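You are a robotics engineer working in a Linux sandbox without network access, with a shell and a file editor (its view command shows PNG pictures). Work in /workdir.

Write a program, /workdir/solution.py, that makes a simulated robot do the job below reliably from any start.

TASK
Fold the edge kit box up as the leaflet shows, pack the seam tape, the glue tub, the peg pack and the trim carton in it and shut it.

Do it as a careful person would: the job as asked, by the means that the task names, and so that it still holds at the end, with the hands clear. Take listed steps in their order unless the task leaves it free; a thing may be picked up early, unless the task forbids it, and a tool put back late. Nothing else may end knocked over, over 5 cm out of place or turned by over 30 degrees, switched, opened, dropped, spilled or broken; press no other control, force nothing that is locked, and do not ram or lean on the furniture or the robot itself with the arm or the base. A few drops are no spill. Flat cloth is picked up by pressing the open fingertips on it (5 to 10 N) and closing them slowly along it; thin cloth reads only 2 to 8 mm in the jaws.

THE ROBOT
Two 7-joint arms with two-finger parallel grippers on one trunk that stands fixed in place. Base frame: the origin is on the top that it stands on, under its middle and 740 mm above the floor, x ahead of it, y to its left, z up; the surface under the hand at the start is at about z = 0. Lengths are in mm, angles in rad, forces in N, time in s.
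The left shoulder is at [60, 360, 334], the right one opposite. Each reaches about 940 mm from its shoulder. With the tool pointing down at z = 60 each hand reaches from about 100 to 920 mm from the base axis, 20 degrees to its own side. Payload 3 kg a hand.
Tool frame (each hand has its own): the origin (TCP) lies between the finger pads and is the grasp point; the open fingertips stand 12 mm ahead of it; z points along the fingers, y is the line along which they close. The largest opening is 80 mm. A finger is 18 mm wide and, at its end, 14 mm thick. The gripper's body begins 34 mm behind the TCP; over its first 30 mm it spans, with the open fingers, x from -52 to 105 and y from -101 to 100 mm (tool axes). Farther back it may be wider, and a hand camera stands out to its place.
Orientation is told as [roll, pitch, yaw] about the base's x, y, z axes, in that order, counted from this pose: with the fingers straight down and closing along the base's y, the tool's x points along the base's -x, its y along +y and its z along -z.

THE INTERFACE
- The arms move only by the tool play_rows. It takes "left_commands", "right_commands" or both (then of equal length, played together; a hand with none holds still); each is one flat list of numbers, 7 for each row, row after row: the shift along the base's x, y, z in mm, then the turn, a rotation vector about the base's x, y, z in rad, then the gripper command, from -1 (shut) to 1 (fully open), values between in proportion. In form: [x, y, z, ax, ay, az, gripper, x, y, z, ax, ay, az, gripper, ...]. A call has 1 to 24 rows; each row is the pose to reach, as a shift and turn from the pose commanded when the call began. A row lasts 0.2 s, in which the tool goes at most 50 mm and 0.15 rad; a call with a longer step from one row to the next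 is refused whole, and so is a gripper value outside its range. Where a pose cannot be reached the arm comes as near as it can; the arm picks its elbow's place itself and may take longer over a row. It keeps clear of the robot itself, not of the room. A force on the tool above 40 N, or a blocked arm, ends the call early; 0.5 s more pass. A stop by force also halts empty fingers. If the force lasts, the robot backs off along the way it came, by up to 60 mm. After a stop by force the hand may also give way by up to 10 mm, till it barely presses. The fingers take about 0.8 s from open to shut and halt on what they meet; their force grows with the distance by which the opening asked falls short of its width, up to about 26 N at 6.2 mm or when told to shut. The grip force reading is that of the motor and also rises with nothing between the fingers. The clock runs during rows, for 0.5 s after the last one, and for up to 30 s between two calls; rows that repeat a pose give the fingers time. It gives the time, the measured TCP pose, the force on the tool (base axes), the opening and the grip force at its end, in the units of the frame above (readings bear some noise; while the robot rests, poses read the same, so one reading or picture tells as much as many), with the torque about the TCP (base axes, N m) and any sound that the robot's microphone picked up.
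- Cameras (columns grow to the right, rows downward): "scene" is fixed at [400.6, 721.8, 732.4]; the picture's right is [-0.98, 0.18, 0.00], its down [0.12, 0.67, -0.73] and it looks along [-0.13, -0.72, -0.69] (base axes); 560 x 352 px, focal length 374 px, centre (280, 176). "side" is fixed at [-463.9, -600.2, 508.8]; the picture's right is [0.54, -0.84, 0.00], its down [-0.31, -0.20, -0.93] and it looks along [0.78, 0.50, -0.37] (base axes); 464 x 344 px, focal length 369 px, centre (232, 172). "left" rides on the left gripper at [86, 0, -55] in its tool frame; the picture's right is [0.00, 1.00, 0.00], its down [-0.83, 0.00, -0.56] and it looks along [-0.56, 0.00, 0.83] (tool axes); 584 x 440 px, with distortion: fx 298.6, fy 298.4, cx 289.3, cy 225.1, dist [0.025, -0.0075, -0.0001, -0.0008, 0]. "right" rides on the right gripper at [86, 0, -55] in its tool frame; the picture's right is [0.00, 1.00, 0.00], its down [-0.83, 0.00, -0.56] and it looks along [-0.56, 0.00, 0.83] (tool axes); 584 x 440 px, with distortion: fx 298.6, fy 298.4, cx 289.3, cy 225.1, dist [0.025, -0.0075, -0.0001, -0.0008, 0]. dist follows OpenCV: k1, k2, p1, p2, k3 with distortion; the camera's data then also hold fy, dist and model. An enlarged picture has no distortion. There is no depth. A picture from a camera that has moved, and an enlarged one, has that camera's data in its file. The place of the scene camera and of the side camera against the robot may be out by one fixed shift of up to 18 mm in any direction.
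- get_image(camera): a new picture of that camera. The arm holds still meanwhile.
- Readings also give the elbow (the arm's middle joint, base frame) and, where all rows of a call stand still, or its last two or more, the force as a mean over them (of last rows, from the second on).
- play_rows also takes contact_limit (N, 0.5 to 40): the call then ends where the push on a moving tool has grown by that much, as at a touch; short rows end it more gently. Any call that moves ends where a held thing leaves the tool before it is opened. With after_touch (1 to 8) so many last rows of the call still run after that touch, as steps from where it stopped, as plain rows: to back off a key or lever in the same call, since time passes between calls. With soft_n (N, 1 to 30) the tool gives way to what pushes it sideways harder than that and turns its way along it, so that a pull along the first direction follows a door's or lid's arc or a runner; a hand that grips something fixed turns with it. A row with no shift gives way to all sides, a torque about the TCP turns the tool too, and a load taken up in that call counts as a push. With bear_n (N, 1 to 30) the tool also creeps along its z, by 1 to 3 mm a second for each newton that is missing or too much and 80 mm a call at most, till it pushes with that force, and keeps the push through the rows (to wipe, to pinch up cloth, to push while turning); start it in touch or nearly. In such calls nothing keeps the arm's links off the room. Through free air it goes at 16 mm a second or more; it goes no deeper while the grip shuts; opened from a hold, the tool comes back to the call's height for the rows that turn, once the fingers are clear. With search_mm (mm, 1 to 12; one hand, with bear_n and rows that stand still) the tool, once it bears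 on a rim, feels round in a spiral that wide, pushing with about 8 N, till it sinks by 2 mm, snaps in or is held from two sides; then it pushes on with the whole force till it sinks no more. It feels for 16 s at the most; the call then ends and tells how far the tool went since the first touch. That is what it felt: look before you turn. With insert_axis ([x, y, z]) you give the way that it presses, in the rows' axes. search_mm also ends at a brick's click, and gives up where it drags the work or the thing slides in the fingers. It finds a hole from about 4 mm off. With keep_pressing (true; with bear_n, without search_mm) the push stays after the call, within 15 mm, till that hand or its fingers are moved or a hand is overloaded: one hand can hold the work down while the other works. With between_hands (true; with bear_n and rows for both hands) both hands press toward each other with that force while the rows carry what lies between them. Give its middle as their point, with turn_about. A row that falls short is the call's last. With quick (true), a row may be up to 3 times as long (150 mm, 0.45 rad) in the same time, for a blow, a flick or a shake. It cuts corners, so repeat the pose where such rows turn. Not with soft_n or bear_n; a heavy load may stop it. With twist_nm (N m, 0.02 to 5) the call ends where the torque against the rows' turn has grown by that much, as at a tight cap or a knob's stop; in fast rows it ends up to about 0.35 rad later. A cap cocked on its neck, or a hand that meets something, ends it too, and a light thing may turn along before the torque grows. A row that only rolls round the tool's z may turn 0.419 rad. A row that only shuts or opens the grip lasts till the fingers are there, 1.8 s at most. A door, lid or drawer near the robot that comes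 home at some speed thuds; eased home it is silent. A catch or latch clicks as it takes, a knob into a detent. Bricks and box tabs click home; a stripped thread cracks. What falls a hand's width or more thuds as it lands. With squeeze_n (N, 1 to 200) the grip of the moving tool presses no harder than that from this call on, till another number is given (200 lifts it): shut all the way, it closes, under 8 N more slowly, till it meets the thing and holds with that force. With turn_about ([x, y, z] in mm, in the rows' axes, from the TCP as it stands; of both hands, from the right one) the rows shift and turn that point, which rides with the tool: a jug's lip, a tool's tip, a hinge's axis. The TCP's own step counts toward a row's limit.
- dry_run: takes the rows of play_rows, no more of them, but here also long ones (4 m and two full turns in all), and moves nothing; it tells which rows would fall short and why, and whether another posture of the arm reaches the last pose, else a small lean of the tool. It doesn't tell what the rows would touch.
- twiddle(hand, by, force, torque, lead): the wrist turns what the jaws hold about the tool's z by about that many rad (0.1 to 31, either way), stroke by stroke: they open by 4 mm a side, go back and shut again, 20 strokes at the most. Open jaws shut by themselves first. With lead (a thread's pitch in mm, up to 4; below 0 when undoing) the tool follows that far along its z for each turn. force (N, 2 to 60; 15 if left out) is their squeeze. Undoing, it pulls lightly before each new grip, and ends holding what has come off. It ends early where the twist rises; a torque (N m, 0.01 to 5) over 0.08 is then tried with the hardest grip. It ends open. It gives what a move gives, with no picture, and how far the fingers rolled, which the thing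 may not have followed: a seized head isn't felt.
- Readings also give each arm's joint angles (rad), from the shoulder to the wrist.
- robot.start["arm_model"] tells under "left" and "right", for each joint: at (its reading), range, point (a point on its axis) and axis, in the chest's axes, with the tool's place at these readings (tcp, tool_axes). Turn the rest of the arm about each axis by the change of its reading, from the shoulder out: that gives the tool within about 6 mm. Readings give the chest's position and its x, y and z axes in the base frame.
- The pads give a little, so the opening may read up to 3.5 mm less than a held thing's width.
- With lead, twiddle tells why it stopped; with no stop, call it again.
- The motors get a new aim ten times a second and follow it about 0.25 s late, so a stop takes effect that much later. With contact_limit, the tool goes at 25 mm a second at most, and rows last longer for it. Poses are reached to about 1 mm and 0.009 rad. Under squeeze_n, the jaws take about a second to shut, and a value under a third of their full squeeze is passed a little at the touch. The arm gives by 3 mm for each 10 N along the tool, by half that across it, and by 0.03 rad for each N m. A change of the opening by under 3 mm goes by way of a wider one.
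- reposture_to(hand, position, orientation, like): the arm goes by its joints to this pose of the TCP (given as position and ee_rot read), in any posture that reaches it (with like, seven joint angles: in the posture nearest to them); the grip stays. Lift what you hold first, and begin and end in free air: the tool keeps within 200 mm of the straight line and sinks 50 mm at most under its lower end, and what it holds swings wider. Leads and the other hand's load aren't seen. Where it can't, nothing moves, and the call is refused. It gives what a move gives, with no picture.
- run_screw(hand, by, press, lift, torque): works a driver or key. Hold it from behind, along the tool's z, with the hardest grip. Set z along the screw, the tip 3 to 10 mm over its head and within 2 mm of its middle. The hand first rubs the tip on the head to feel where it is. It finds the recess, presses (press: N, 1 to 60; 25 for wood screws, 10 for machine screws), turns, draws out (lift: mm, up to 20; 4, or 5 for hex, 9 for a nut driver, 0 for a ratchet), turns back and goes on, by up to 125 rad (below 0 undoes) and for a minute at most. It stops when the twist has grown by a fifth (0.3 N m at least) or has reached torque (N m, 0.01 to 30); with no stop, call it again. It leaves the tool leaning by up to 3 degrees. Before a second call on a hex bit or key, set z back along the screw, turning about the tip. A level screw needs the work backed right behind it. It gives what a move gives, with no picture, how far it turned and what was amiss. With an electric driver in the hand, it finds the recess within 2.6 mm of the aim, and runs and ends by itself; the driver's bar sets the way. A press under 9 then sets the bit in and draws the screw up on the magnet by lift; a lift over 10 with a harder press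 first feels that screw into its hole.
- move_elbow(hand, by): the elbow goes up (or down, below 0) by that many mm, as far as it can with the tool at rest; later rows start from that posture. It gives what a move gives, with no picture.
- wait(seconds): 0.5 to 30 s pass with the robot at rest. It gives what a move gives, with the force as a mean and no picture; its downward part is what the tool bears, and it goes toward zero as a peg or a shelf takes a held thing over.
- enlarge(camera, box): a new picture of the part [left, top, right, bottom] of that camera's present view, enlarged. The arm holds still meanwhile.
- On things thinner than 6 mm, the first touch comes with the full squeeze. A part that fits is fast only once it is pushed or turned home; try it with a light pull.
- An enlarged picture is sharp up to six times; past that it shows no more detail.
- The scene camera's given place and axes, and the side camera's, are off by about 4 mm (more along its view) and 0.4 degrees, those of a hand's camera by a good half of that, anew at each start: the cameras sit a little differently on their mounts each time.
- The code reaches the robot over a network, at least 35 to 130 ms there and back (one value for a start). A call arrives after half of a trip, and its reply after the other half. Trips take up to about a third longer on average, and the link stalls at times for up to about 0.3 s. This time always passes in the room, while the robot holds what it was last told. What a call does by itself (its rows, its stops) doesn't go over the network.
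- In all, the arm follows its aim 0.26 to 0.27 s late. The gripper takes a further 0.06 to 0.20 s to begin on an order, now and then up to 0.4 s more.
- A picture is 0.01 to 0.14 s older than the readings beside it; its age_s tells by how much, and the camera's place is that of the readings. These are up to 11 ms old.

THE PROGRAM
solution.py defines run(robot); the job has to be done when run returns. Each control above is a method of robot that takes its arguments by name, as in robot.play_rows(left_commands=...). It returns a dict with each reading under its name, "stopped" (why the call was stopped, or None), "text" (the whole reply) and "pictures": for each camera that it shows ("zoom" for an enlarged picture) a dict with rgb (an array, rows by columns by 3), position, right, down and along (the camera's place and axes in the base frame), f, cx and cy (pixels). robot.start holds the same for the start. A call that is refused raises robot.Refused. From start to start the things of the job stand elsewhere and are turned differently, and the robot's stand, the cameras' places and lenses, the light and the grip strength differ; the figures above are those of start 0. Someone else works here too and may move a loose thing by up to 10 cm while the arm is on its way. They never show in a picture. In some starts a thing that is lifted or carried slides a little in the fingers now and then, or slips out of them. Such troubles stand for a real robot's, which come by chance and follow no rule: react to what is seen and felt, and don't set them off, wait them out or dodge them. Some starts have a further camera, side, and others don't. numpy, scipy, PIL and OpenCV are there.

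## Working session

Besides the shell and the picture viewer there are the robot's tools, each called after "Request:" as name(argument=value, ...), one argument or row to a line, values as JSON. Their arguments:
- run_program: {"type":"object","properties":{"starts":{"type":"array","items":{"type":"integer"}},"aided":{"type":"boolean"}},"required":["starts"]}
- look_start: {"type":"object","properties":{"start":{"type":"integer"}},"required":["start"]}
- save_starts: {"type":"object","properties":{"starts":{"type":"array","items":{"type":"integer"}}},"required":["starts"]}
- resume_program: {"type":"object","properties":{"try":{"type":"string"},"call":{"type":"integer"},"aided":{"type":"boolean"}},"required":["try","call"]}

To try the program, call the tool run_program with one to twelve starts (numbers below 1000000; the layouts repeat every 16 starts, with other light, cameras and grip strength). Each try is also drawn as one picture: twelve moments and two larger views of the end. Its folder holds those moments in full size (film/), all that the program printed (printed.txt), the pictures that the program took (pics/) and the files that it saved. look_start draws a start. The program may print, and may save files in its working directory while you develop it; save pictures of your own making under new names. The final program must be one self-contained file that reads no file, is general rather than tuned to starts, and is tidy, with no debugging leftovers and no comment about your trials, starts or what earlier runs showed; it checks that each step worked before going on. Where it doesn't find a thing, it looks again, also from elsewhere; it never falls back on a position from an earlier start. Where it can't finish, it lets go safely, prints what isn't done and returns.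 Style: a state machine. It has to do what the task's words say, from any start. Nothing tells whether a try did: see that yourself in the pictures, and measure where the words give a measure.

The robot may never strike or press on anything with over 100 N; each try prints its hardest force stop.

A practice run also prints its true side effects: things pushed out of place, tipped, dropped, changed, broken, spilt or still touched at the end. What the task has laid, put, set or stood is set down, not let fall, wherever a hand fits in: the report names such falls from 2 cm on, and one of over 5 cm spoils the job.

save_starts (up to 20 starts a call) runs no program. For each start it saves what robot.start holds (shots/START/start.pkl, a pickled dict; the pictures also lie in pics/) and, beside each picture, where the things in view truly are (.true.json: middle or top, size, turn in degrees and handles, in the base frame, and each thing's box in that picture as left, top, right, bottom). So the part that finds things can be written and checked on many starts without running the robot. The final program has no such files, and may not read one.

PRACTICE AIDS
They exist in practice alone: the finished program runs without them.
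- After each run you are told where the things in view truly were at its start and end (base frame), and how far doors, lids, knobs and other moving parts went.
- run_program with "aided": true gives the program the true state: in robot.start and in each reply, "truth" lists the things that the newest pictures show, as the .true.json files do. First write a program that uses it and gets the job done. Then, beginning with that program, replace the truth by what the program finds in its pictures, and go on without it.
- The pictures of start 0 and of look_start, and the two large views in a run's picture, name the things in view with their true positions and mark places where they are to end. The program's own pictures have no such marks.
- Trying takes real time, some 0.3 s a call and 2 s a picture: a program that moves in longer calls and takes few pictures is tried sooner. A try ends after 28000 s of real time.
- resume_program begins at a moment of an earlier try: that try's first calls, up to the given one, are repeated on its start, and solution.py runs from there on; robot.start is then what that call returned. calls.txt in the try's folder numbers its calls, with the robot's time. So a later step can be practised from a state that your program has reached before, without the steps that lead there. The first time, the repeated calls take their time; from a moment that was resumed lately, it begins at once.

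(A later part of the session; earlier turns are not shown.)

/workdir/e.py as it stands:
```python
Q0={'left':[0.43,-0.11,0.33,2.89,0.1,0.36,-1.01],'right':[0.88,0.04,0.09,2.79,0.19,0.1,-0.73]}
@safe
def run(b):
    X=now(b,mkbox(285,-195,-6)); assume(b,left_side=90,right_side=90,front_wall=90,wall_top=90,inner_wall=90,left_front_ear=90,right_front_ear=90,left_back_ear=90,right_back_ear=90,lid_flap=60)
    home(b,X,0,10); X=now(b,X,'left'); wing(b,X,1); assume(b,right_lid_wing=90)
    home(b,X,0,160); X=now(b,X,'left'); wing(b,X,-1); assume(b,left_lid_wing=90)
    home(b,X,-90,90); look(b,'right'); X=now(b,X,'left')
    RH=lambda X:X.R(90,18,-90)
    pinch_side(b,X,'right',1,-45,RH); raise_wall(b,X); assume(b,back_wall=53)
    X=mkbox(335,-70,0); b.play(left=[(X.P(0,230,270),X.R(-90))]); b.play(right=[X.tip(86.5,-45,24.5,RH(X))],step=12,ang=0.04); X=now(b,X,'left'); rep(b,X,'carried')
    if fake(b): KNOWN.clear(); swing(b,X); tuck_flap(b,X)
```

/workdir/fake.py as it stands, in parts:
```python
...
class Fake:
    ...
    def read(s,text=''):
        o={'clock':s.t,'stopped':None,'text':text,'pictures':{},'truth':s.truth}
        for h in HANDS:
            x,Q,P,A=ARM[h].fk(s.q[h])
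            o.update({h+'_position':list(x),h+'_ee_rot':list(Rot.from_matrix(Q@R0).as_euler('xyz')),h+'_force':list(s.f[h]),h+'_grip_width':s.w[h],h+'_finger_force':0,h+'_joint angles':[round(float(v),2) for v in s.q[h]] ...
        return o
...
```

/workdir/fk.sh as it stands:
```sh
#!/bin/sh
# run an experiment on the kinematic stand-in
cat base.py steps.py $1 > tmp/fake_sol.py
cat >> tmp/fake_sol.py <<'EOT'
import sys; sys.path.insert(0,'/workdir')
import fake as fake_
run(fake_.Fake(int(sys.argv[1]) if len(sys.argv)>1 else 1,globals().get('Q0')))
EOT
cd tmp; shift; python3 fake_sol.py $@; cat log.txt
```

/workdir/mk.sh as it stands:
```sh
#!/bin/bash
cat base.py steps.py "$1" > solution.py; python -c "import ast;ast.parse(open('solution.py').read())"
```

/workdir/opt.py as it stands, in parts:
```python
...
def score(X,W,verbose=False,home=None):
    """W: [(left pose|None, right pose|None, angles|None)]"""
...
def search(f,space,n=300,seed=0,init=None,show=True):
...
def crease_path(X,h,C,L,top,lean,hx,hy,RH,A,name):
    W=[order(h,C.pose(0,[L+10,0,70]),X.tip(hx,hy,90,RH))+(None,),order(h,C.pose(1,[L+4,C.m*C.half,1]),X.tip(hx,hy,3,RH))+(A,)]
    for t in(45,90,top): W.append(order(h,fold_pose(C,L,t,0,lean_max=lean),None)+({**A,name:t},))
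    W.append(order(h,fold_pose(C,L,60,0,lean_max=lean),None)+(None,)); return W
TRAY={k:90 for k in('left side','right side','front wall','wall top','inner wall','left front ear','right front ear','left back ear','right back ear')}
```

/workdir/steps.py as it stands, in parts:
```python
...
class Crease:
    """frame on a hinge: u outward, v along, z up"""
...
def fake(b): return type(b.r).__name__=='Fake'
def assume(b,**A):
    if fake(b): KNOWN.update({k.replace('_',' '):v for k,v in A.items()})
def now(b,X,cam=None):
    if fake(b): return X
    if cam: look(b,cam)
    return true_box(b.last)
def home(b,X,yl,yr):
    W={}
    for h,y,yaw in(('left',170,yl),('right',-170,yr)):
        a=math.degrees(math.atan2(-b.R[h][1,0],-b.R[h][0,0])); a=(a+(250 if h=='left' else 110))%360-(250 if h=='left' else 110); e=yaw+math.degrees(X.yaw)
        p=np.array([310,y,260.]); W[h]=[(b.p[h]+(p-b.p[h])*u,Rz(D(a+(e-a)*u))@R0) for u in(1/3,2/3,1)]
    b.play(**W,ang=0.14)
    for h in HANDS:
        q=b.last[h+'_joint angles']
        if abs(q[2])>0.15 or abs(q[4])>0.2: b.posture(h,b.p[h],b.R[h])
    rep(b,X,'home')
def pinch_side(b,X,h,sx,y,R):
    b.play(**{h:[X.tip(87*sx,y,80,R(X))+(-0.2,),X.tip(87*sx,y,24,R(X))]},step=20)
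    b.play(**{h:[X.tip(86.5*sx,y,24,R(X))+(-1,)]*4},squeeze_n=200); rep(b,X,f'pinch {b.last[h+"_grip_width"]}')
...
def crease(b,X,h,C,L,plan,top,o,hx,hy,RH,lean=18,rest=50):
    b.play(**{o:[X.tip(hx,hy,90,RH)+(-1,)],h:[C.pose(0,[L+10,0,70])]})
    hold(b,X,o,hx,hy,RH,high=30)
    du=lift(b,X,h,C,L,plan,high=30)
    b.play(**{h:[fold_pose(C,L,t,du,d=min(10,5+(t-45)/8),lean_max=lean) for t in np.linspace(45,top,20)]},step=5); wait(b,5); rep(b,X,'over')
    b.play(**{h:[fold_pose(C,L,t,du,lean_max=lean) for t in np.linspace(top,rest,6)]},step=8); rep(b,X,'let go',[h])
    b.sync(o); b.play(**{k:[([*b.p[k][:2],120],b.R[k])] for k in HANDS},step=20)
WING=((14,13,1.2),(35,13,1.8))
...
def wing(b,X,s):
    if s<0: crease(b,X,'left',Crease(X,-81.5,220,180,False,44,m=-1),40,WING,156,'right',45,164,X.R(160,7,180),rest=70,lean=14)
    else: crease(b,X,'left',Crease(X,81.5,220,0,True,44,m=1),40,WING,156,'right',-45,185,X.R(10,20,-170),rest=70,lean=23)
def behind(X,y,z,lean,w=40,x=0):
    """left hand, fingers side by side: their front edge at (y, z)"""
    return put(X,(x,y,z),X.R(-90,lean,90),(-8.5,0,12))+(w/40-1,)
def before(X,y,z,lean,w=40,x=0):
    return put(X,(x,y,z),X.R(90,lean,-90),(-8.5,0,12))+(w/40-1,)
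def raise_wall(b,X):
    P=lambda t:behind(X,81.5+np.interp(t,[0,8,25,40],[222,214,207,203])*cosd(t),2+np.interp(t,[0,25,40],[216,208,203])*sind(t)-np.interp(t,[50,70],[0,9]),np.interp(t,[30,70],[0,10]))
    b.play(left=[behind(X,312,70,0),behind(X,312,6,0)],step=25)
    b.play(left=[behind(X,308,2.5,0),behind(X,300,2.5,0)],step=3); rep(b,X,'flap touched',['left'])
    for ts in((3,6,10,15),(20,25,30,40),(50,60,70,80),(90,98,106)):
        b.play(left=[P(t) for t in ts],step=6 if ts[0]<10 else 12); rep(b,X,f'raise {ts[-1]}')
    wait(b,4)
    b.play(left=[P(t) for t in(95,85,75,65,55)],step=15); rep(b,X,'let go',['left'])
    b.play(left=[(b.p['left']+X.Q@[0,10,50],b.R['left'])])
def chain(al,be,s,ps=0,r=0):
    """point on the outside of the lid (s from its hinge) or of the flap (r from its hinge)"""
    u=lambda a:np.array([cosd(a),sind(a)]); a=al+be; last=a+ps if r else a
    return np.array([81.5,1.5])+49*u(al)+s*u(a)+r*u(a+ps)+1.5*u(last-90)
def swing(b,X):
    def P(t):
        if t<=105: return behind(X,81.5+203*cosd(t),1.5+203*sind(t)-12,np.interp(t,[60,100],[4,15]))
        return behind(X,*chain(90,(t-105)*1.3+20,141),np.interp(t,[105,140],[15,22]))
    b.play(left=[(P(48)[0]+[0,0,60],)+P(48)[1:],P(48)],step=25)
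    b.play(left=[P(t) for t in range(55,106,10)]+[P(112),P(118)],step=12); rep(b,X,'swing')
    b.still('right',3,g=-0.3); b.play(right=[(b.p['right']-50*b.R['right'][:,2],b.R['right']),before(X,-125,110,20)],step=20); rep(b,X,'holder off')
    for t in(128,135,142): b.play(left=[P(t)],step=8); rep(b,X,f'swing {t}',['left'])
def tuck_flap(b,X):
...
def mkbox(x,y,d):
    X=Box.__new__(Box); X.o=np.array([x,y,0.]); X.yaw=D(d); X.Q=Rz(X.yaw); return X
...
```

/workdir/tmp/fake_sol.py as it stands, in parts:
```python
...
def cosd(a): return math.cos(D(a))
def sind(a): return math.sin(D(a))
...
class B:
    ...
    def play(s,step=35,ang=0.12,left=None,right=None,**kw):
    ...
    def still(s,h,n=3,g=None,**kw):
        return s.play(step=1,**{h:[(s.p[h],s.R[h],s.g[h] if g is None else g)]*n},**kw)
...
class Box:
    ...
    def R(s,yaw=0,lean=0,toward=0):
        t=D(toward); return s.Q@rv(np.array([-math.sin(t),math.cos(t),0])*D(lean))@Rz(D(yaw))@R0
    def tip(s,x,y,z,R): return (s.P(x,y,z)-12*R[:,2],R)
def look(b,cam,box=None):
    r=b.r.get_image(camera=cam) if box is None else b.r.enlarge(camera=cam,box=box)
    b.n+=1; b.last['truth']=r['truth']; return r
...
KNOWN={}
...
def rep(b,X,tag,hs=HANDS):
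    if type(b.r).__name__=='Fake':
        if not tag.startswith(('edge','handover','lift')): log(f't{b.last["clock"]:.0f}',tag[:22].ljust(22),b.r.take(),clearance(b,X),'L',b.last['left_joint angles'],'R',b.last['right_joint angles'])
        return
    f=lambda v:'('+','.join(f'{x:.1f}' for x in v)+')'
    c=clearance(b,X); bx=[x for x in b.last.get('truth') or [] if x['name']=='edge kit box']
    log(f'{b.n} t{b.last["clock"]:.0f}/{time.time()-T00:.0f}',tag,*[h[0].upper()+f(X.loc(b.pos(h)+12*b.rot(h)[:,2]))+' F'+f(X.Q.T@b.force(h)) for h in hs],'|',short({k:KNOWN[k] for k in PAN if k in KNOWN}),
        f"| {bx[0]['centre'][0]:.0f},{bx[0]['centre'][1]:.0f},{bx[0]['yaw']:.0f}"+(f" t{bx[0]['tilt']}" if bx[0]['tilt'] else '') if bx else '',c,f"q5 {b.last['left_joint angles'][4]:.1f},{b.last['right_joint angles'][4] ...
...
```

View /workdir/start0/pics/000_scene.png

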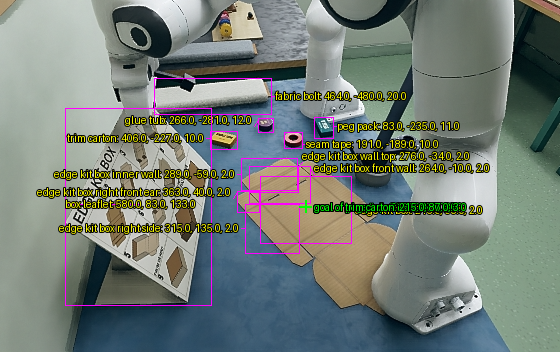

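```bash
cd /workdir && sed -i "s/'right',-45,185,X.R(10,20,-170),rest=70,lean=23/'right',-45,192,X.R(3,20,180),rest=70,lean=23/" steps.py && time ./fk.sh e.py | cut -c1-220
```

```text
   posture left [0.65, -0.66, 0.0, 2.88, 0.0, 0.92, 0.55] 4.0 [ 0. -0. -0.]
t8 home                   gap 93 l7/l7  L [0.65, -0.66, 0.0, 2.88, 0.0, 0.92, 0.55] R [0.57, -0.67, 0.09, 2.88, 0.07, 0.92, 0.53]
t16 hold                   gap 17 bulge/l6 mast 26 right.elbow  L [0.69, 0.37, 0.04, 2.31, -0.03, 0.45, 0.65] R [1.78, 0.5, -0.68, 2.61, -0.84, 0.04, 2.08]
t38 over                   gap 3 bulge/l6 mast 26 right.elbow  L [0.54, 0.52, 0.22, 2.25, 0.2, 0.72, 0.47] R [1.78, 0.5, -0.68, 2.61, -0.84, 0.04, 2.08]
t41 let go                 gap 3 bulge/l6 mast 26 right.elbow  L [0.69, 0.44, 0.08, 2.36, -0.0, 0.38, 0.66] R [1.78, 0.5, -0.68, 2.61, -0.84, 0.04, 2.08]
   posture right [0.65, -0.66, 0.0, 2.88, -0.0, 0.92, -2.04] 4.0 [ 0.  0. -0.]
t53 home                   gap 5 bulge/l67  L [0.63, -0.66, 0.02, 2.88, 0.01, 0.92, 0.53] R [0.65, -0.66, 0.0, 2.88, -0.0, 0.92, -2.04]
t61 hold                   gap 41 l67/bulge  L [0.83, 0.03, 0.4, 2.9, -0.06, 0.21, 1.18] R [0.81, 0.42, -0.05, 2.56, -0.72, 0.11, -1.2]
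t84 over                   gap 44 l67/l7  L [1.69, 0.43, -0.7, 2.7, -1.04, -0.09, 2.0] R [0.81, 0.42, -0.05, 2.56, -0.72, 0.11, -1.2]
t86 let go                 gap 44 l67/l7  L [0.99, 0.24, 0.06, 2.81, -0.49, 0.08, 1.44] R [0.81, 0.42, -0.05, 2.56, -0.72, 0.11, -1.2]
   posture left [0.65, -0.66, 0.0, 2.88, 0.0, 0.92, -1.03] 4.0 [ 0. -0. -0.]
   posture right [0.65, -0.66, 0.0, 2.88, -0.0, 0.92, -0.82] 4.0 [ 0.  0. -0.]
t101 home                   gap 26 l67/bulge  L [0.65, -0.66, 0.0, 2.88, 0.0, 0.92, -1.03] R [0.65, -0.66, 0.0, 2.88, -0.0, 0.92, -0.82]
t107 pinch 0.0              gap 238 bulge/bulge  L [0.65, -0.66, 0.0, 2.88, 0.0, 0.92, -1.03] R [1.08, 0.28, -0.63, 2.77, 1.67, 0.42, -2.61]
t112 flap touched           gap 237 l67/l6  L [0.75, 0.34, 0.0, 2.79, -0.07, 0.01, -0.86] R [1.08, 0.28, -0.63, 2.77, 1.67, 0.42, -2.61]
t115 raise 15               gap 220 l67/l6  L [0.74, 0.13, 0.05, 2.82, -0.03, 0.19, -0.85] R [1.08, 0.28, -0.63, 2.77, 1.67, 0.42, -2.61]
t117 raise 40               gap 178 l7/bulge  L [0.79, -0.07, 0.1, 2.75, 0.09, 0.43, -0.86] R [1.08, 0.28, -0.63, 2.77, 1.67, 0.42, -2.61]
t121 raise 80               gap 69 hand/l6  L [0.89, -0.02, 0.17, 2.51, 0.21, 0.52, -0.8] R [1.08, 0.28, -0.63, 2.77, 1.67, 0.42, -2.61]
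t124 raise 106              gap -19 hand/l6  L [0.95, 0.19, 0.2, 2.26, 0.1, 0.55, -0.62] R [1.08, 0.28, -0.63, 2.77, 1.67, 0.42, -2.61]
t131 let go                 gap -5 hand/l6  L [0.83, -0.11, 0.13, 2.68, 0.18, 0.49, -0.88] R [1.08, 0.28, -0.63, 2.77, 1.67, 0.42, -2.61]
t139 carried                gap 150 hand/l6  L [0.63, -0.58, -0.0, 2.8, -0.0, 0.92, -0.94] R [1.19, 0.43, -0.51, 2.5, 1.49, 0.44, -2.26]
t147 swing                  gap -30 hand/bulge  L [0.94, 0.07, 0.07, 2.53, 0.52, 0.32, -1.04] R [1.19, 0.43, -0.51, 2.5, 1.49, 0.44, -2.26]
t151 holder off             gap -30 hand/bulge  L [0.94, 0.07, 0.07, 2.53, 0.52, 0.32, -1.04] R [1.11, -0.24, -0.62, 3.01, 0.83, 0.23, -1.88]
t153 swing 128              gap 54 bulge/bulge  L [0.94, 0.17, 0.11, 2.47, 0.65, 0.25, -1.14] R [1.11, -0.24, -0.62, 3.01, 0.83, 0.23, -1.88]
t154 swing 135              gap 36 bulge/bulge  L [0.91, 0.25, 0.17, 2.43, 0.75, 0.2, -1.23] R [1.11, -0.24, -0.62, 3.01, 0.83, 0.23, -1.88]
t156 swing 142              gap 23 bulge/bulge  L [0.87, 0.32, 0.23, 2.39, 0.84, 0.14, -1.31] R [1.11, -0.24, -0.62, 3.01, 0.83, 0.23, -1.88]
t159 caught                 gap -9 bulge/l6  !left.small-hand -0 !right.small-hand -8 L [0.87, 0.32, 0.23, 2.39, 0.84, 0.14, -1.31] R [1.37, -0.04, -0.66, 2.87, 1.3, 0.25, -2.13]
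t164 backed                 gap 2 bulge/l6  L [0.7, 0.34, 0.3, 2.58, 1.13, 0.05, -1.73] R [1.37, -0.04, -0.66, 2.87, 1.3, 0.25, -2.13]
t165 flap 70 80             gap 37 bulge/l6  L [0.7, 0.34, 0.3, 2.58, 1.13, 0.05, -1.73] R [1.39, 0.01, -0.66, 2.85, 1.38, 0.27, -2.19]
t166 flap 70 92             gap 33 bulge/l6  L [0.7, 0.34, 0.3, 2.58, 1.13, 0.05, -1.73] R [1.39, 0.02, -0.65, 2.84, 1.41, 0.27, -2.2]
t167 flap 70 105            gap 28 bulge/l6  L [0.7, 0.34, 0.3, 2.58, 1.13, 0.05, -1.73] R [1.4, 0.04, -0.65, 2.83, 1.43, 0.28, -2.21]
t168 flap 74 104            gap 28 bulge/l6  L [0.7, 0.34, 0.3, 2.58, 1.13, 0.05, -1.73] R [1.39, 0.09, -0.64, 2.8, 1.53, 0.31, -2.29]
t170 flap 77 101            gap 29 bulge/l6  L [0.7, 0.34, 0.3, 2.58, 1.13, 0.05, -1.73] R [1.39, 0.13, -0.64, 2.79, 1.59, 0.33, -2.35]
t172 above                  gap 18 bulge/bulge  L [0.7, 0.34, 0.3, 2.58, 1.13, 0.05, -1.73] R [1.41, -0.04, -0.64, 2.85, 1.24, 0.24, -2.0]
t174 pressed                gap 17 bulge/l6  L [0.7, 0.34, 0.3, 2.58, 1.13, 0.05, -1.73] R [1.4, 0.18, -0.62, 2.76, 1.64, 0.34, -2.37]
t176 pressed                gap 19 bulge/l6  L [0.7, 0.34, 0.3, 2.58, 1.13, 0.05, -1.73] R [1.4, 0.18, -0.62, 2.76, 1.64, 0.34, -2.37]
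t179 off                    gap 29 bulge/l6  L [0.85, 0.04, 0.09, 2.7, 0.68, 0.24, -1.29] R [1.18, -0.25, -0.52, 2.95, 0.7, 0.24, -1.57]
real	0m1.821s
user	0m1.940s
sys	0m0.065s
```

```bash
cd /workdir && sed -i "s/if abs(q\[2\])>0.15 or abs(q\[4\])>0.2: b.posture/if abs(q[2])>0.04 or abs(q[4])>0.08: b.posture/" steps.py && ./fk.sh e.py | cut -c1-220 | head -8
cat > tmp/o1.py <<'E'
exec(open('/workdir/opt.py').read())
X=mkbox(285,-195,-6); A={**TRAY,'lid flap':60}
def f(h,cam,m,hx,hy,yaw,lean,to,ln,y):
    C=Crease(X,81.5,y,0,cam,44,m=m); return score(X,crease_path(X,h,C,40,156,ln,hx,hy,X.R(yaw,lean,to),A,'right lid wing'))
for h in('left','right'):
    search(f,dict(h=[h],cam=[True,False],m=[1,-1],hx=(-50,30),hy=(160,255),yaw=(-180,180),lean=(0,30),to=(-180,180),ln=(10,25),y=(215,225)),n=350,seed=1)
E
time python3 tmp/o1.py
```

```text
   posture left [0.65, -0.66, 0.0, 2.88, 0.0, 0.92, 0.55] 4.0 [ 0. -0. -0.]
   posture right [0.65, -0.66, 0.0, 2.88, -0.0, 0.92, 0.58] 4.0 [ 0.  0. -0.]
t12 home                   gap 93 l7/l7  L [0.65, -0.66, 0.0, 2.88, 0.0, 0.92, 0.55] R [0.65, -0.66, 0.0, 2.88, -0.0, 0.92, 0.58]
t20 hold                   gap 17 bulge/l6 mast 26 right.elbow  L [0.69, 0.37, 0.04, 2.31, -0.03, 0.45, 0.65] R [1.78, 0.5, -0.68, 2.61, -0.84, 0.04, 2.08]
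t42 over                   gap 3 bulge/l6 mast 26 right.elbow  L [0.54, 0.52, 0.22, 2.25, 0.2, 0.72, 0.47] R [1.78, 0.5, -0.68, 2.61, -0.84, 0.04, 2.08]
t45 let go                 gap 3 bulge/l6 mast 26 right.elbow  L [0.69, 0.44, 0.08, 2.36, -0.0, 0.38, 0.66] R [1.78, 0.5, -0.68, 2.61, -0.84, 0.04, 2.08]
   posture right [0.65, -0.66, 0.0, 2.88, -0.0, 0.92, -2.04] 4.0 [ 0.  0. -0.]
t57 home                   gap 5 bulge/l67  L [0.63, -0.66, 0.02, 2.88, 0.01, 0.92, 0.53] R [0.65, -0.66, 0.0, 2.88, -0.0, 0.92, -2.04]
-31 {'h': 'left', 'cam': True, 'm': 1, 'hx': -50, 'hy': 160, 'yaw': 37, 'lean': 17, 'to': 180, 'ln': 18, 'y': 217} 
     gap=-12(5, ('bulge'), ('l6')) lim=0.08 err=1 hh=17(4, 'right', 'small') pan=15(1, 'right', 'body') room=3(1, 'left') mast=92 table=28
-11 {'h': 'right', 'cam': True, 'm': 1, 'hx': -49, 'hy': 168, 'yaw': 29, 'lean': 16, 'to': 180, 'ln': 20, 'y': 216} 
     gap=12(0, ('l67'), ('bulge')) lim=0.12 err=1 hh=14(4, 'left', 'small') pan=9(1, 'left', 'body') room=3(1, 'right') mast=16 table=30
real	0m19.117s
user	0m19.040s
sys	0m0.036s
```

```bash
cd /workdir && cat > tmp/o1.py <<'E'
exec(open('/workdir/opt.py').read())
A={**TRAY,'lid flap':60}
def f(h,cam,m,hx,hy,yaw,lean,to,ln,y,cx,cy,cd):
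    X=mkbox(cx,cy,cd)
    C=Crease(X,81.5,y,0,cam,44,m=m); return score(X,crease_path(X,h,C,40,156,ln,hx,hy,X.R(yaw,lean,to),A,'right lid wing'))
import sys
h=sys.argv[1]
for seed in(1,2):
    search(f,dict(h=[h],cam=[True,False],m=[1,-1],hx=(-50,30),hy=(160,255),yaw=(-180,180),lean=(0,30),to=(-180,180),ln=(10,25),y=(215,225),cx=(230,340),cy=(-230,-30),cd=(-35,35)),n=700,seed=seed)
E
time (python3 tmp/o1.py left > tmp/a.txt & python3 tmp/o1.py right > tmp/b.txt; wait); cat tmp/a.txt tmp/b.txt
```

```text
46 {'h': 'left', 'cam': False, 'm': 1, 'hx': -50, 'hy': 161, 'yaw': 45, 'lean': 11, 'to': -125, 'ln': 20, 'y': 219, 'cx': 330, 'cy': -103, 'cd': 33} 
     gap=62 lim=0.08 err=1 hh=42 pan=12(1, 'right', 'cam') room=14(1, 'box') mast=12 table=29
37 {'h': 'left', 'cam': False, 'm': 1, 'hx': -28, 'hy': 160, 'yaw': 28, 'lean': 5, 'to': 180, 'ln': 25, 'y': 215, 'cx': 262, 'cy': -134, 'cd': 26} 
     gap=41 lim=0.07 err=1 hh=35 pan=12(1, 'right', 'body') room=13(1, 'box') mast=35 table=18
-21 {'h': 'right', 'cam': False, 'm': 1, 'hx': -50, 'hy': 255, 'yaw': -38, 'lean': 0, 'to': 37, 'ln': 24, 'y': 224, 'cx': 230, 'cy': -223, 'cd': -2} 
     gap=-20(3, ('l7'), ('bulge')) lim=0.08 err=1 hh=34 pan=11(1, 'left', 'body') room=8(1, 'box') mast=54 table=20
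37 {'h': 'right', 'cam': True, 'm': -1, 'hx': -47, 'hy': 194, 'yaw': 19, 'lean': 22, 'to': -161, 'ln': 25, 'y': 222, 'cx': 236, 'cy': -191, 'cd': -16} 
     gap=37 lim=0.08 err=1 hh=23(4, 'left', 'small') pan=5(1, 'left', 'body') room=10(1, 'right') mast=12 table=16
real	0m36.692s
user	1m10.305s
sys	0m0.092s
```

```bash
cd /workdir && cat > tmp/o2.py <<'E'
exec(open('/workdir/opt.py').read())
A={**TRAY,'lid flap':60,'left lid wing':90,'right lid wing':90}
def f(cx,cy,cd,sx,lean,s,l2,l3,l4):
    X=mkbox(cx,cy,cd); RH=X.R(90,lean,-90)
    W=[(behind(X,230,200,0),X.tip(86.5*sx,-45,80,RH),None),(behind(X,81.5+203*cosd(50),203*sind(50),4),X.tip(86.5*sx,-45,24,RH),{**A,'back wall':50})]
    W.append((behind(X,81.5+203*cosd(106),203*sind(106)-9,10),None,{**A,'back wall':106}))
    W.append((behind(X,*chain(90,37,s),l2),None,{**A,'back wall':90,'lid':37}))
    W.append((None,before(X,-125,110,l3),None))
    W.append((behind(X,*chain(90,68,s),l2),None,{**A,'back wall':90,'lid':68}))
    W.append((None,before(X,*chain(90,69,152.9,66,22),l3),{**A,'back wall':90,'lid':68,'lid flap':66}))
    W.append((behind(X,84,42,l4),None,{**A,'back wall':90,'lid':68,'lid flap':66}))
    W.append((None,before(X,*chain(90,77,152.9,101,22),l3),{**A,'back wall':90,'lid':77,'lid flap':101}))
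    W.append((None,before(X,-50,100,l3),None))
    W.append((None,before(X,-58,56,l3),{**A,'back wall':90,'lid':90,'lid flap':90}))
    return score(X,W)
import sys
for seed in(1,2):
    search(f,dict(cx=(230,380),cy=(-200,50),cd=(-30,45),sx=[int(sys.argv[1])],lean=(10,35),s=(90,141),l2=(15,35),l3=(10,35),l4=(5,30)),n=350,seed=seed)
E
time (python3 tmp/o2.py 1 > tmp/a.txt & python3 tmp/o2.py -1 > tmp/b.txt; wait); cat tmp/a.txt tmp/b.txt
```

```text
26 {'cx': 332, 'cy': 20, 'cd': -20, 'sx': 1, 'lean': 33, 's': 104, 'l2': 35, 'l3': 35, 'l4': 18} 
     gap=41 lim=0.11 err=1 hh=71 pan=2(1, 'right', 'body') room=10(1, 'box') mast=67 table=14
23 {'cx': 306, 'cy': 50, 'cd': -23, 'sx': 1, 'lean': 32, 's': 92, 'l2': 28, 'l3': 16, 'l4': 19} 
     gap=36 lim=0.09 err=1 hh=49 pan=3(1, 'right', 'body') room=29 mast=48 table=16
-9 {'cx': 344, 'cy': -63, 'cd': 0, 'sx': -1, 'lean': 31, 's': 95, 'l2': 20, 'l3': 35, 'l4': 25} 
     gap=47 lim=0.01 err=1 hh=57 pan=3(1, 'right', 'body') room=20(1, 'box') mast=99 table=17
-11 {'cx': 301, 'cy': -35, 'cd': 7, 'sx': -1, 'lean': 30, 's': 122, 'l2': 33, 'l3': 22, 'l4': 9} 
     gap=45 lim=0 err=1 hh=32 pan=3(1, 'right', 'body') room=49 mast=93 table=19
real	0m29.321s
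user	0m57.552s
sys	0m0.088s
```

```bash
cd /workdir && python3 - <<'E'
s=open('steps.py').read()
s=s.replace("else: crease(b,X,'left',Crease(X,81.5,220,0,True,44,m=1),40,WING,156,'right',-45,192,X.R(3,20,180),rest=70,lean=23)",
"else: crease(b,X,'left',Crease(X,81.5,220,0,False,44,m=1),40,WING,156,'right',-45,163,X.R(45,10,-125),rest=70,lean=20)")
s=s.replace("def raise_wall(b,X):","def raise_wall(b,X,last=(90,98,106)):").replace("(50,60,70,80),(90,98,106)):","(50,60,70,80),last):\n        if not ts: break").replace("for t in(95,85,75,65,55)]","for t in np.linspace((last or [80])[-1],(last or [80])[-1]*0.45,6)]")
s+='''
def carry(b,X,G,yr=90,lean=18,keep=False):
    RH=lambda X:X.R(90,lean,-90)
    pinch_side(b,X,'right',1,-45,RH)
    b.play(right=[G.tip(86.5,-45,24.5,RH(G))],step=12,ang=0.04); rep(b,G,'carried')
    if not keep:
        b.still('right',3,g=-0.2); b.play(right=[(b.p['right']+[0,0,70],b.R['right'])],step=20)
'''
open('steps.py','w').write(s)
E
cat > e.py <<'E'
Q0={'left':[0.43,-0.11,0.33,2.89,0.1,0.36,-1.01],'right':[0.88,0.04,0.09,2.79,0.19,0.1,-0.73]}
@safe
def run(b):
    X=now(b,mkbox(285,-195,-6)); assume(b,left_side=90,right_side=90,front_wall=90,wall_top=90,inner_wall=90,left_front_ear=90,right_front_ear=90,left_back_ear=90,right_back_ear=90,lid_flap=60)
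    home(b,X,0,160); X=now(b,X,'left'); wing(b,X,-1); assume(b,left_lid_wing=90)
    home(b,X,-90,90); X=now(b,X,'right'); G=mkbox(325,-105,32); carry(b,X,G); X=G
    home(b,X,-180,45); X=now(b,X,'left'); wing(b,X,1); assume(b,right_lid_wing=90)
    home(b,X,-90,90); look(b,'right'); X=now(b,X,'left')
    RH=lambda X:X.R(90,28,-90)
    pinch_side(b,X,'right',1,-45,RH); raise_wall(b,X,()); assume(b,back_wall=45)
    X=mkbox(320,30,-20); b.play(left=[(X.P(-30,200,270),X.R(-90))]); b.play(right=[X.tip(86.5,-45,24.5,RH(X))],step=12,ang=0.04); X=now(b,X,'left'); rep(b,X,'carried')
    if fake(b): KNOWN.clear(); swing(b,X); tuck_flap(b,X)
E
./fk.sh e.py | cut -c1-220
```

```text
   posture left [0.65, -0.66, 0.0, 2.88, 0.0, 0.92, 0.55] 4.0 [ 0. -0. -0.]
   posture right [0.65, -0.66, 0.0, 2.88, -0.0, 0.92, -2.04] 4.0 [ 0.  0. -0.]
t12 home                   gap 95 l7/l7  L [0.65, -0.66, 0.0, 2.88, 0.0, 0.92, 0.55] R [0.65, -0.66, 0.0, 2.88, -0.0, 0.92, -2.04]
t20 hold                   gap 41 l67/bulge  L [0.85, 0.03, 0.38, 2.9, -0.05, 0.21, 1.18] R [0.81, 0.42, -0.05, 2.56, -0.72, 0.11, -1.2]
t42 over                   gap 44 l67/l7  L [1.72, 0.44, -0.71, 2.71, -0.96, -0.1, 1.94] R [0.81, 0.42, -0.05, 2.56, -0.72, 0.11, -1.2]
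t45 let go                 gap 44 l67/l7  L [1.0, 0.24, 0.05, 2.81, -0.47, 0.08, 1.42] R [0.81, 0.42, -0.05, 2.56, -0.72, 0.11, -1.2]
   posture left [0.65, -0.66, 0.0, 2.88, 0.0, 0.92, -1.03] 4.0 [ 0. -0. -0.]
   posture right [0.65, -0.66, 0.0, 2.88, -0.0, 0.92, -0.82] 4.0 [ 0.  0. -0.]
t59 home                   gap 26 l67/bulge  L [0.65, -0.66, 0.0, 2.88, 0.0, 0.92, -1.03] R [0.65, -0.66, 0.0, 2.88, -0.0, 0.92, -0.82]
t65 pinch 0.0              gap 238 bulge/bulge  L [0.65, -0.66, 0.0, 2.88, 0.0, 0.92, -1.03] R [1.08, 0.28, -0.63, 2.77, 1.67, 0.42, -2.61]
t70 carried                gap 143 hand/bulge  L [0.65, -0.66, 0.0, 2.88, 0.0, 0.92, -1.03] R [1.18, 0.46, -0.54, 2.43, 1.16, 0.6, -2.51]
   posture left [0.65, -0.66, -0.0, 2.88, 0.0, 0.92, -1.93] 4.0 [ 0. -0. -0.]
   posture right [0.65, -0.66, 0.0, 2.88, -0.0, 0.92, -0.69] 4.0 [ 0.  0. -0.]
t84 home                   gap 143 hand/bulge  L [0.65, -0.66, -0.0, 2.88, 0.0, 0.92, -1.93] R [0.65, -0.66, 0.0, 2.88, -0.0, 0.92, -0.69]
t92 hold                   gap 78 bulge/l7 mast 12 right.bulge  L [0.65, 0.02, 0.0, 2.92, 0.0, 0.2, -1.93] R [0.95, 0.42, 0.31, 2.75, 0.39, -0.19, -0.52]
t115 over                   gap 43 bulge/l67 mast 12 right.bulge  L [-0.06, 0.37, 0.79, 2.84, 0.48, 0.16, -2.35] R [0.95, 0.42, 0.31, 2.75, 0.39, -0.19, -0.52]
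t117 let go                 gap 46 bulge/l67 mast 12 right.bulge  L [0.55, 0.2, 0.2, 2.91, 0.1, 0.05, -1.94] R [0.95, 0.42, 0.31, 2.75, 0.39, -0.19, -0.52]
   posture left [0.65, -0.66, 0.0, 2.88, 0.0, 0.92, -0.36] 4.0 [ 0. -0. -0.]
   posture right [0.65, -0.66, 0.0, 2.88, -0.0, 0.92, -1.48] 4.0 [ 0.  0. -0.]
t132 home                   gap 55 bulge/l67 mast 12 right.bulge  L [0.65, -0.66, 0.0, 2.88, 0.0, 0.92, -0.36] R [0.65, -0.66, 0.0, 2.88, -0.0, 0.92, -1.48]
t138 pinch 0.0              gap 186 hand/bulge  L [0.65, -0.66, 0.0, 2.88, 0.0, 0.92, -0.36] R [0.78, 0.42, -0.24, 2.41, 1.13, 0.66, -2.6]
t144 flap touched           gap 199 bulge/elbow ERR 29  L [-1.25, -0.34, 2.77, 2.87, 1.96, 0.13, -1.44] R [0.78, 0.42, -0.24, 2.41, 1.13, 0.66, -2.6]
t146 raise 15               gap 202 bulge/elbow  L [-0.01, -0.72, 1.69, 3.04, 1.56, 0.71, -0.86] R [0.78, 0.42, -0.24, 2.41, 1.13, 0.66, -2.6]
t149 raise 40               gap 209 l7/bulge ERR 1 mast 22 left.bulge  L [0.07, -1.13, 1.4, 2.98, 1.36, 1.13, -0.77] R [0.78, 0.42, -0.24, 2.41, 1.13, 0.66, -2.6]
t152 raise 80               gap 111 hand/l6 mast -36 left.bulge  L [-0.23, -1.09, 1.37, 2.68, 1.3, 1.1, -0.8] R [0.78, 0.42, -0.24, 2.41, 1.13, 0.66, -2.6]
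t160 let go                 gap 111 hand/l6 mast -36 left.bulge  L [0.08, -1.11, 1.43, 2.99, 1.38, 1.12, -0.77] R [0.78, 0.42, -0.24, 2.41, 1.13, 0.66, -2.6]
t171 carried                gap 141 bulge/fore  L [-0.35, -0.84, 0.77, 2.79, 0.62, 1.1, -2.0] R [0.95, 0.41, -0.1, 2.42, 2.19, 0.25, -2.52]
t179 swing                  gap 7 hand/l6  L [-0.29, -0.3, 1.18, 2.69, 0.99, 0.65, -1.86] R [0.95, 0.41, -0.1, 2.42, 2.19, 0.25, -2.52]
t183 holder off             gap 6 bulge/bulge  L [-0.29, -0.3, 1.18, 2.69, 0.99, 0.65, -1.86] R [1.02, -0.06, 0.1, 2.86, 1.73, 0.04, -1.82]
t185 swing 128              gap -9 bulge/bulge  L [-0.37, -0.1, 1.31, 2.67, 0.95, 0.47, -1.82] R [1.02, -0.06, 0.1, 2.86, 1.73, 0.04, -1.82]
t187 swing 135              gap -11 bulge/bulge  L [-0.36, 0.14, 1.3, 2.69, 0.7, 0.27, -1.66] R [1.02, -0.06, 0.1, 2.86, 1.73, 0.04, -1.82]
t188 swing 142              gap -9 bulge/bulge  L [-0.2, 0.27, 1.13, 2.69, 0.57, 0.16, -1.58] R [1.02, -0.06, 0.1, 2.86, 1.73, 0.04, -1.82]
t192 caught                 gap -46 bulge/bulge  !left.small-hand -0 !right.small-hand -8 L [-0.2, 0.27, 1.13, 2.69, 0.57, 0.16, -1.58] R [1.04, 0.12, 0.1, 2.68, 1.84, 0.02, -1.93]
t196 backed                 gap -44 bulge/bulge  L [-0.21, 0.33, 0.81, 2.79, 0.3, 0.06, -1.66] R [1.04, 0.12, 0.1, 2.68, 1.84, 0.02, -1.93]
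t197 flap 70 80             gap 42 bulge/bulge  L [-0.21, 0.33, 0.81, 2.79, 0.3, 0.06, -1.66] R [1.04, 0.15, 0.08, 2.65, 1.91, 0.02, -2.0]
t198 flap 70 92             gap 38 bulge/bulge  L [-0.21, 0.33, 0.81, 2.79, 0.3, 0.06, -1.66] R [1.05, 0.16, 0.08, 2.64, 1.92, 0.02, -2.01]
t199 flap 70 105            gap 33 bulge/bulge  L [-0.21, 0.33, 0.81, 2.79, 0.3, 0.06, -1.66] R [1.05, 0.18, 0.08, 2.62, 1.91, 0.02, -2.0]
t201 flap 74 104            gap 33 bulge/bulge  L [-0.21, 0.33, 0.81, 2.79, 0.3, 0.06, -1.66] R [1.07, 0.21, 0.04, 2.6, 2.03, 0.03, -2.13]
t202 flap 77 101            gap 34 bulge/l6  L [-0.21, 0.33, 0.81, 2.79, 0.3, 0.06, -1.66] R [1.1, 0.24, 0.01, 2.58, 2.11, 0.04, -2.22]
t204 above                  gap 36 bulge/bulge  L [-0.21, 0.33, 0.81, 2.79, 0.3, 0.06, -1.66] R [1.02, 0.12, 0.13, 2.67, 1.57, 0.01, -1.64]
t207 pressed                gap 21 bulge/bulge  L [-0.21, 0.33, 0.81, 2.79, 0.3, 0.06, -1.66] R [1.11, 0.28, -0.0, 2.54, 2.12, 0.05, -2.22]
t209 pressed                gap 23 bulge/l6  L [-0.21, 0.33, 0.81, 2.79, 0.3, 0.06, -1.66] R [1.11, 0.28, -0.0, 2.54, 2.12, 0.05, -2.22]
t211 off                    gap 16 bulge/bulge  L [-0.58, -0.24, 1.32, 2.76, 1.0, 0.57, -2.07] R [0.98, -0.05, 0.14, 2.82, 1.05, 0.05, -1.15]
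```

```bash
cd /workdir && python3 - <<'E'
s=open('e.py').read()
s=s.replace("    pinch_side(b,X,'right',1,-45,RH); raise_wall","    G=mkbox(305,-70,-3); carry(b,X,G,lean=28,keep=True); X=G; b.play(left=[(X.P(0,280,200),X.R(-90))]); X=now(b,X,'left'); raise_wall")
open('e.py','w').write(s)
E
./fk.sh e.py | cut -c1-220 | tail -24; ./mk.sh e.py
```

```text
t138 pinch 0.0              gap 186 hand/bulge  L [0.65, -0.66, 0.0, 2.88, 0.0, 0.92, -0.36] R [0.78, 0.42, -0.24, 2.41, 1.13, 0.66, -2.6]
t142 carried                gap 199 l7/bulge  L [0.65, -0.66, 0.0, 2.88, 0.0, 0.92, -0.36] R [0.8, 0.33, -0.16, 2.58, 1.79, 0.43, -2.6]
t150 flap touched           gap 232 l7/bulge  L [2.86, -0.36, -2.77, 2.8, -1.55, 0.13, -0.0] R [0.8, 0.33, -0.16, 2.58, 1.79, 0.43, -2.6]
t152 raise 15               gap 260 l67/l6  L [2.27, -0.05, -1.92, 3.02, -0.42, 0.12, -0.85] R [0.8, 0.33, -0.16, 2.58, 1.79, 0.43, -2.6]
t155 raise 40               gap 222 l7/l6  L [1.44, -0.49, -1.06, 2.95, -0.77, 0.56, -0.51] R [0.8, 0.33, -0.16, 2.58, 1.79, 0.43, -2.6]
t158 raise 80               gap 111 hand/l6  L [1.74, -0.48, -1.01, 2.78, -0.52, 0.57, -0.43] R [0.8, 0.33, -0.16, 2.58, 1.79, 0.43, -2.6]
t166 let go                 gap 111 hand/l6  L [1.44, -0.45, -1.08, 2.96, -0.79, 0.53, -0.51] R [0.8, 0.33, -0.16, 2.58, 1.79, 0.43, -2.6]
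t172 carried                gap 184 hand/l6  L [1.28, -0.92, -0.87, 2.78, -0.72, 1.17, -0.93] R [0.93, 0.41, -0.09, 2.42, 2.2, 0.25, -2.53]
t180 swing                  gap 8 hand/l6  L [2.09, -0.54, -1.44, 2.74, -0.57, 0.45, -0.76] R [0.93, 0.41, -0.09, 2.42, 2.2, 0.25, -2.53]
t184 holder off             gap 8 hand/l6  L [2.09, -0.54, -1.44, 2.74, -0.57, 0.45, -0.76] R [1.01, -0.06, 0.12, 2.86, 1.73, 0.04, -1.82]
t186 swing 128              gap 83 l7/bulge  L [2.31, -0.49, -1.63, 2.72, -0.54, 0.32, -0.76] R [1.01, -0.06, 0.12, 2.86, 1.73, 0.04, -1.82]
t188 swing 135              gap 81 l7/bulge  L [2.49, -0.49, -1.8, 2.71, -0.54, 0.24, -0.76] R [1.01, -0.06, 0.12, 2.86, 1.73, 0.04, -1.82]
t189 swing 142              gap 80 l67/bulge  L [2.67, -0.5, -1.97, 2.69, -0.56, 0.16, -0.74] R [1.01, -0.06, 0.12, 2.86, 1.73, 0.04, -1.82]
t193 caught                 gap 24 l67/bulge  !left.small-hand -0 !right.small-hand -8 L [2.67, -0.5, -1.97, 2.69, -0.56, 0.16, -0.74] R [1.02, 0.12, 0.11, 2.68, 1.84, 0.02, -1.93]
t197 backed                 gap 28 l7/bulge  L [2.64, -0.47, -2.29, 2.75, -0.77, 0.12, -0.86] R [1.02, 0.12, 0.11, 2.68, 1.84, 0.02, -1.93]
t198 flap 70 80             gap 127 l67/bulge  L [2.64, -0.47, -2.29, 2.75, -0.77, 0.12, -0.86] R [1.03, 0.15, 0.1, 2.65, 1.91, 0.02, -2.0]
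t199 flap 70 92             gap 122 l67/bulge  L [2.64, -0.47, -2.29, 2.75, -0.77, 0.12, -0.86] R [1.03, 0.16, 0.1, 2.64, 1.92, 0.02, -2.01]
t200 flap 70 105            gap 117 l67/bulge  L [2.64, -0.47, -2.29, 2.75, -0.77, 0.12, -0.86] R [1.03, 0.18, 0.1, 2.62, 1.91, 0.02, -2.01]
t202 flap 74 104            gap 110 l67/bulge  L [2.64, -0.47, -2.29, 2.75, -0.77, 0.12, -0.86] R [1.06, 0.21, 0.06, 2.6, 2.03, 0.03, -2.14]
t203 flap 77 101            gap 106 l67/bulge  L [2.64, -0.47, -2.29, 2.75, -0.77, 0.12, -0.86] R [1.09, 0.24, 0.02, 2.58, 2.11, 0.04, -2.22]
t205 above                  gap 123 l67/bulge  L [2.64, -0.47, -2.29, 2.75, -0.77, 0.12, -0.86] R [1.01, 0.12, 0.14, 2.67, 1.56, 0.01, -1.64]
t208 pressed                gap 93 l67/bulge  L [2.64, -0.47, -2.29, 2.75, -0.77, 0.12, -0.86] R [1.1, 0.28, 0.01, 2.54, 2.12, 0.04, -2.23]
t210 pressed                gap 93 l67/bulge  L [2.64, -0.47, -2.29, 2.75, -0.77, 0.12, -0.86] R [1.1, 0.28, 0.01, 2.54, 2.12, 0.04, -2.23]
t212 off                    gap 102 l67/bulge  L [1.96, -0.48, -1.56, 2.81, -0.61, 0.39, -0.95] R [0.96, -0.05, 0.15, 2.82, 1.05, 0.05, -1.15]
```

Request:
resume_program(
  try="049_start1",
  call=173,
  aided=true,
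)

```text
start 1: the program ran to its end; ended at 542 s after 74 calls; force stops 0; side effects: edge box right side is still touched; picture: runs/050_start1/film.png
truly, at the start (base frame, mm): edge kit box middle [246.0, -175.0, 2.0], turned 19.0 degrees; seam tape middle [248.0, -511.0, 10.0], turned 173.0 degrees; edge kit box inside top [245.0, -173.0, 3.0], turned 19.0 degrees; glue tub middle [141.0, -576.0, 12.0], turned -8.0 degrees; peg pack middle [412.0, -487.0, 11.0], turned 135.0 degrees; trim carton middle [255.0, -629.0, 10.0], turned 100.0 degrees; box leaflet middle [570.0, -217.0, 133.0], turned -91.0 degrees; edge kit box right back ear middle [316.0, -39.0, 2.0], turned to 0.0 degrees (shut 90.0, open 0.0); edge kit box inner wall middle [299.0, -328.0, 2.0], turned to 0.0 degrees (shut 90.0, open 0.0); edge kit box right side middle [351.0, -138.0, 2.0], turned to 0.0 degrees (shut 90.0, open 0.0); edge kit box wall top middle [290.0, -302.0, 2.0], turned to -0.0 degrees (shut 90.0, open 0.0); edge kit box right front ear middle [386.0, -240.0, 2.0], turned to -0.0 degrees (shut 90.0, open 0.0); edge kit box right lid wing middle [272.0, 57.0, 2.0], turned to 0.0 degrees (shut 90.0, open 0.0); edge kit box front wall middle [280.0, -275.0, 2.0], turned to -0.0 degrees (shut 90.0, open 0.0); edge kit box left front ear middle [176.0, -313.0, 2.0], turned to -0.0 degrees (shut 90.0, open 0.0); edge kit box back wall middle [211.0, -75.0, 2.0], turned to -0.0 degrees (shut 90.0, open 0.0)
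truly, at the end (base frame, mm): edge kit box middle [320.0, 29.0, 2.0], turned -20.0 degrees; seam tape middle [248.0, -511.0, 10.0], turned 173.0 degrees; edge kit box inside top [320.0, 31.0, 3.0], turned -20.0 degrees; glue tub middle [141.0, -576.0, 12.0], turned -8.0 degrees; peg pack middle [412.0, -487.0, 11.0], turned 135.0 degrees; trim carton middle [255.0, -629.0, 10.0], turned 100.0 degrees; edge kit box right side middle [401.0, 0.0, 27.0], turned to 90.2 degrees (shut 90.0, open 0.0); edge kit box inner wall middle [294.0, -41.0, 27.0], turned to 89.5 degrees (shut 90.0, open 0.0); edge kit box front wall middle [292.0, -48.0, 27.0], turned to 89.4 degrees (shut 90.0, open 0.0); edge kit box wall top middle [293.0, -44.0, 51.0], turned to 89.6 degrees (shut 90.0, open 0.0); edge kit box right back ear middle [402.0, 82.0, 26.0], turned to 92.4 degrees (shut 90.0, open 0.0); edge kit box left front ear middle [239.0, -25.0, 27.0], turned to 89.6 degrees (shut 90.0, open 0.0); edge kit box left side middle [238.0, 59.0, 27.0], turned to 89.2 degrees (shut 90.0, open 0.0); edge kit box back wall middle [356.0, 129.0, 2.0], turned to 1.0 degrees (shut 90.0, open 0.0); edge kit box left back ear middle [291.0, 123.0, 26.0], turned to 90.5 degrees (shut 90.0, open 0.0); edge kit box lid flap middle [416.0, 294.0, 66.0], turned to 60.8 degrees (shut 90.0, open 0.0)
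truly, parts that move: edge kit box right back ear turns from 90 (shut) to 0 (open) degrees: 0 at the start, 0 to 92.5 on the way, 92.4 at the end; edge kit box inner wall turns from 90 (shut) to 0 (open) degrees: 0 at the start, 0 to 89.5 on the way, 89.5 at the end; edge kit box right side turns from 90 (shut) to 0 (open) degrees: 0 at the start, 0 to 90.4 on the way, 90.2 at the end; edge kit box wall top turns from 90 (shut) to 0 (open) degrees: -0 at the start, -0 to 89.8 on the way, 89.6 at the end; edge kit box right front ear turns from 90 (shut) to 0 (open) degrees: -0 at the start, -0 to 89.6 on the way, 89.6 at the end; edge kit box right lid wing turns from 90 (shut) to 0 (open) degrees: 0 at the start, 0 to 155.2 on the way, 90.9 at the end; edge kit box front wall turns from 90 (shut) to 0 (open) degrees: -0 at the start, -0 to 89.4 on the way, 89.4 at the end; edge kit box left front ear turns from 90 (shut) to 0 (open) degrees: -0 at the start, -0 to 89.6 on the way, 89.6 at the end
```

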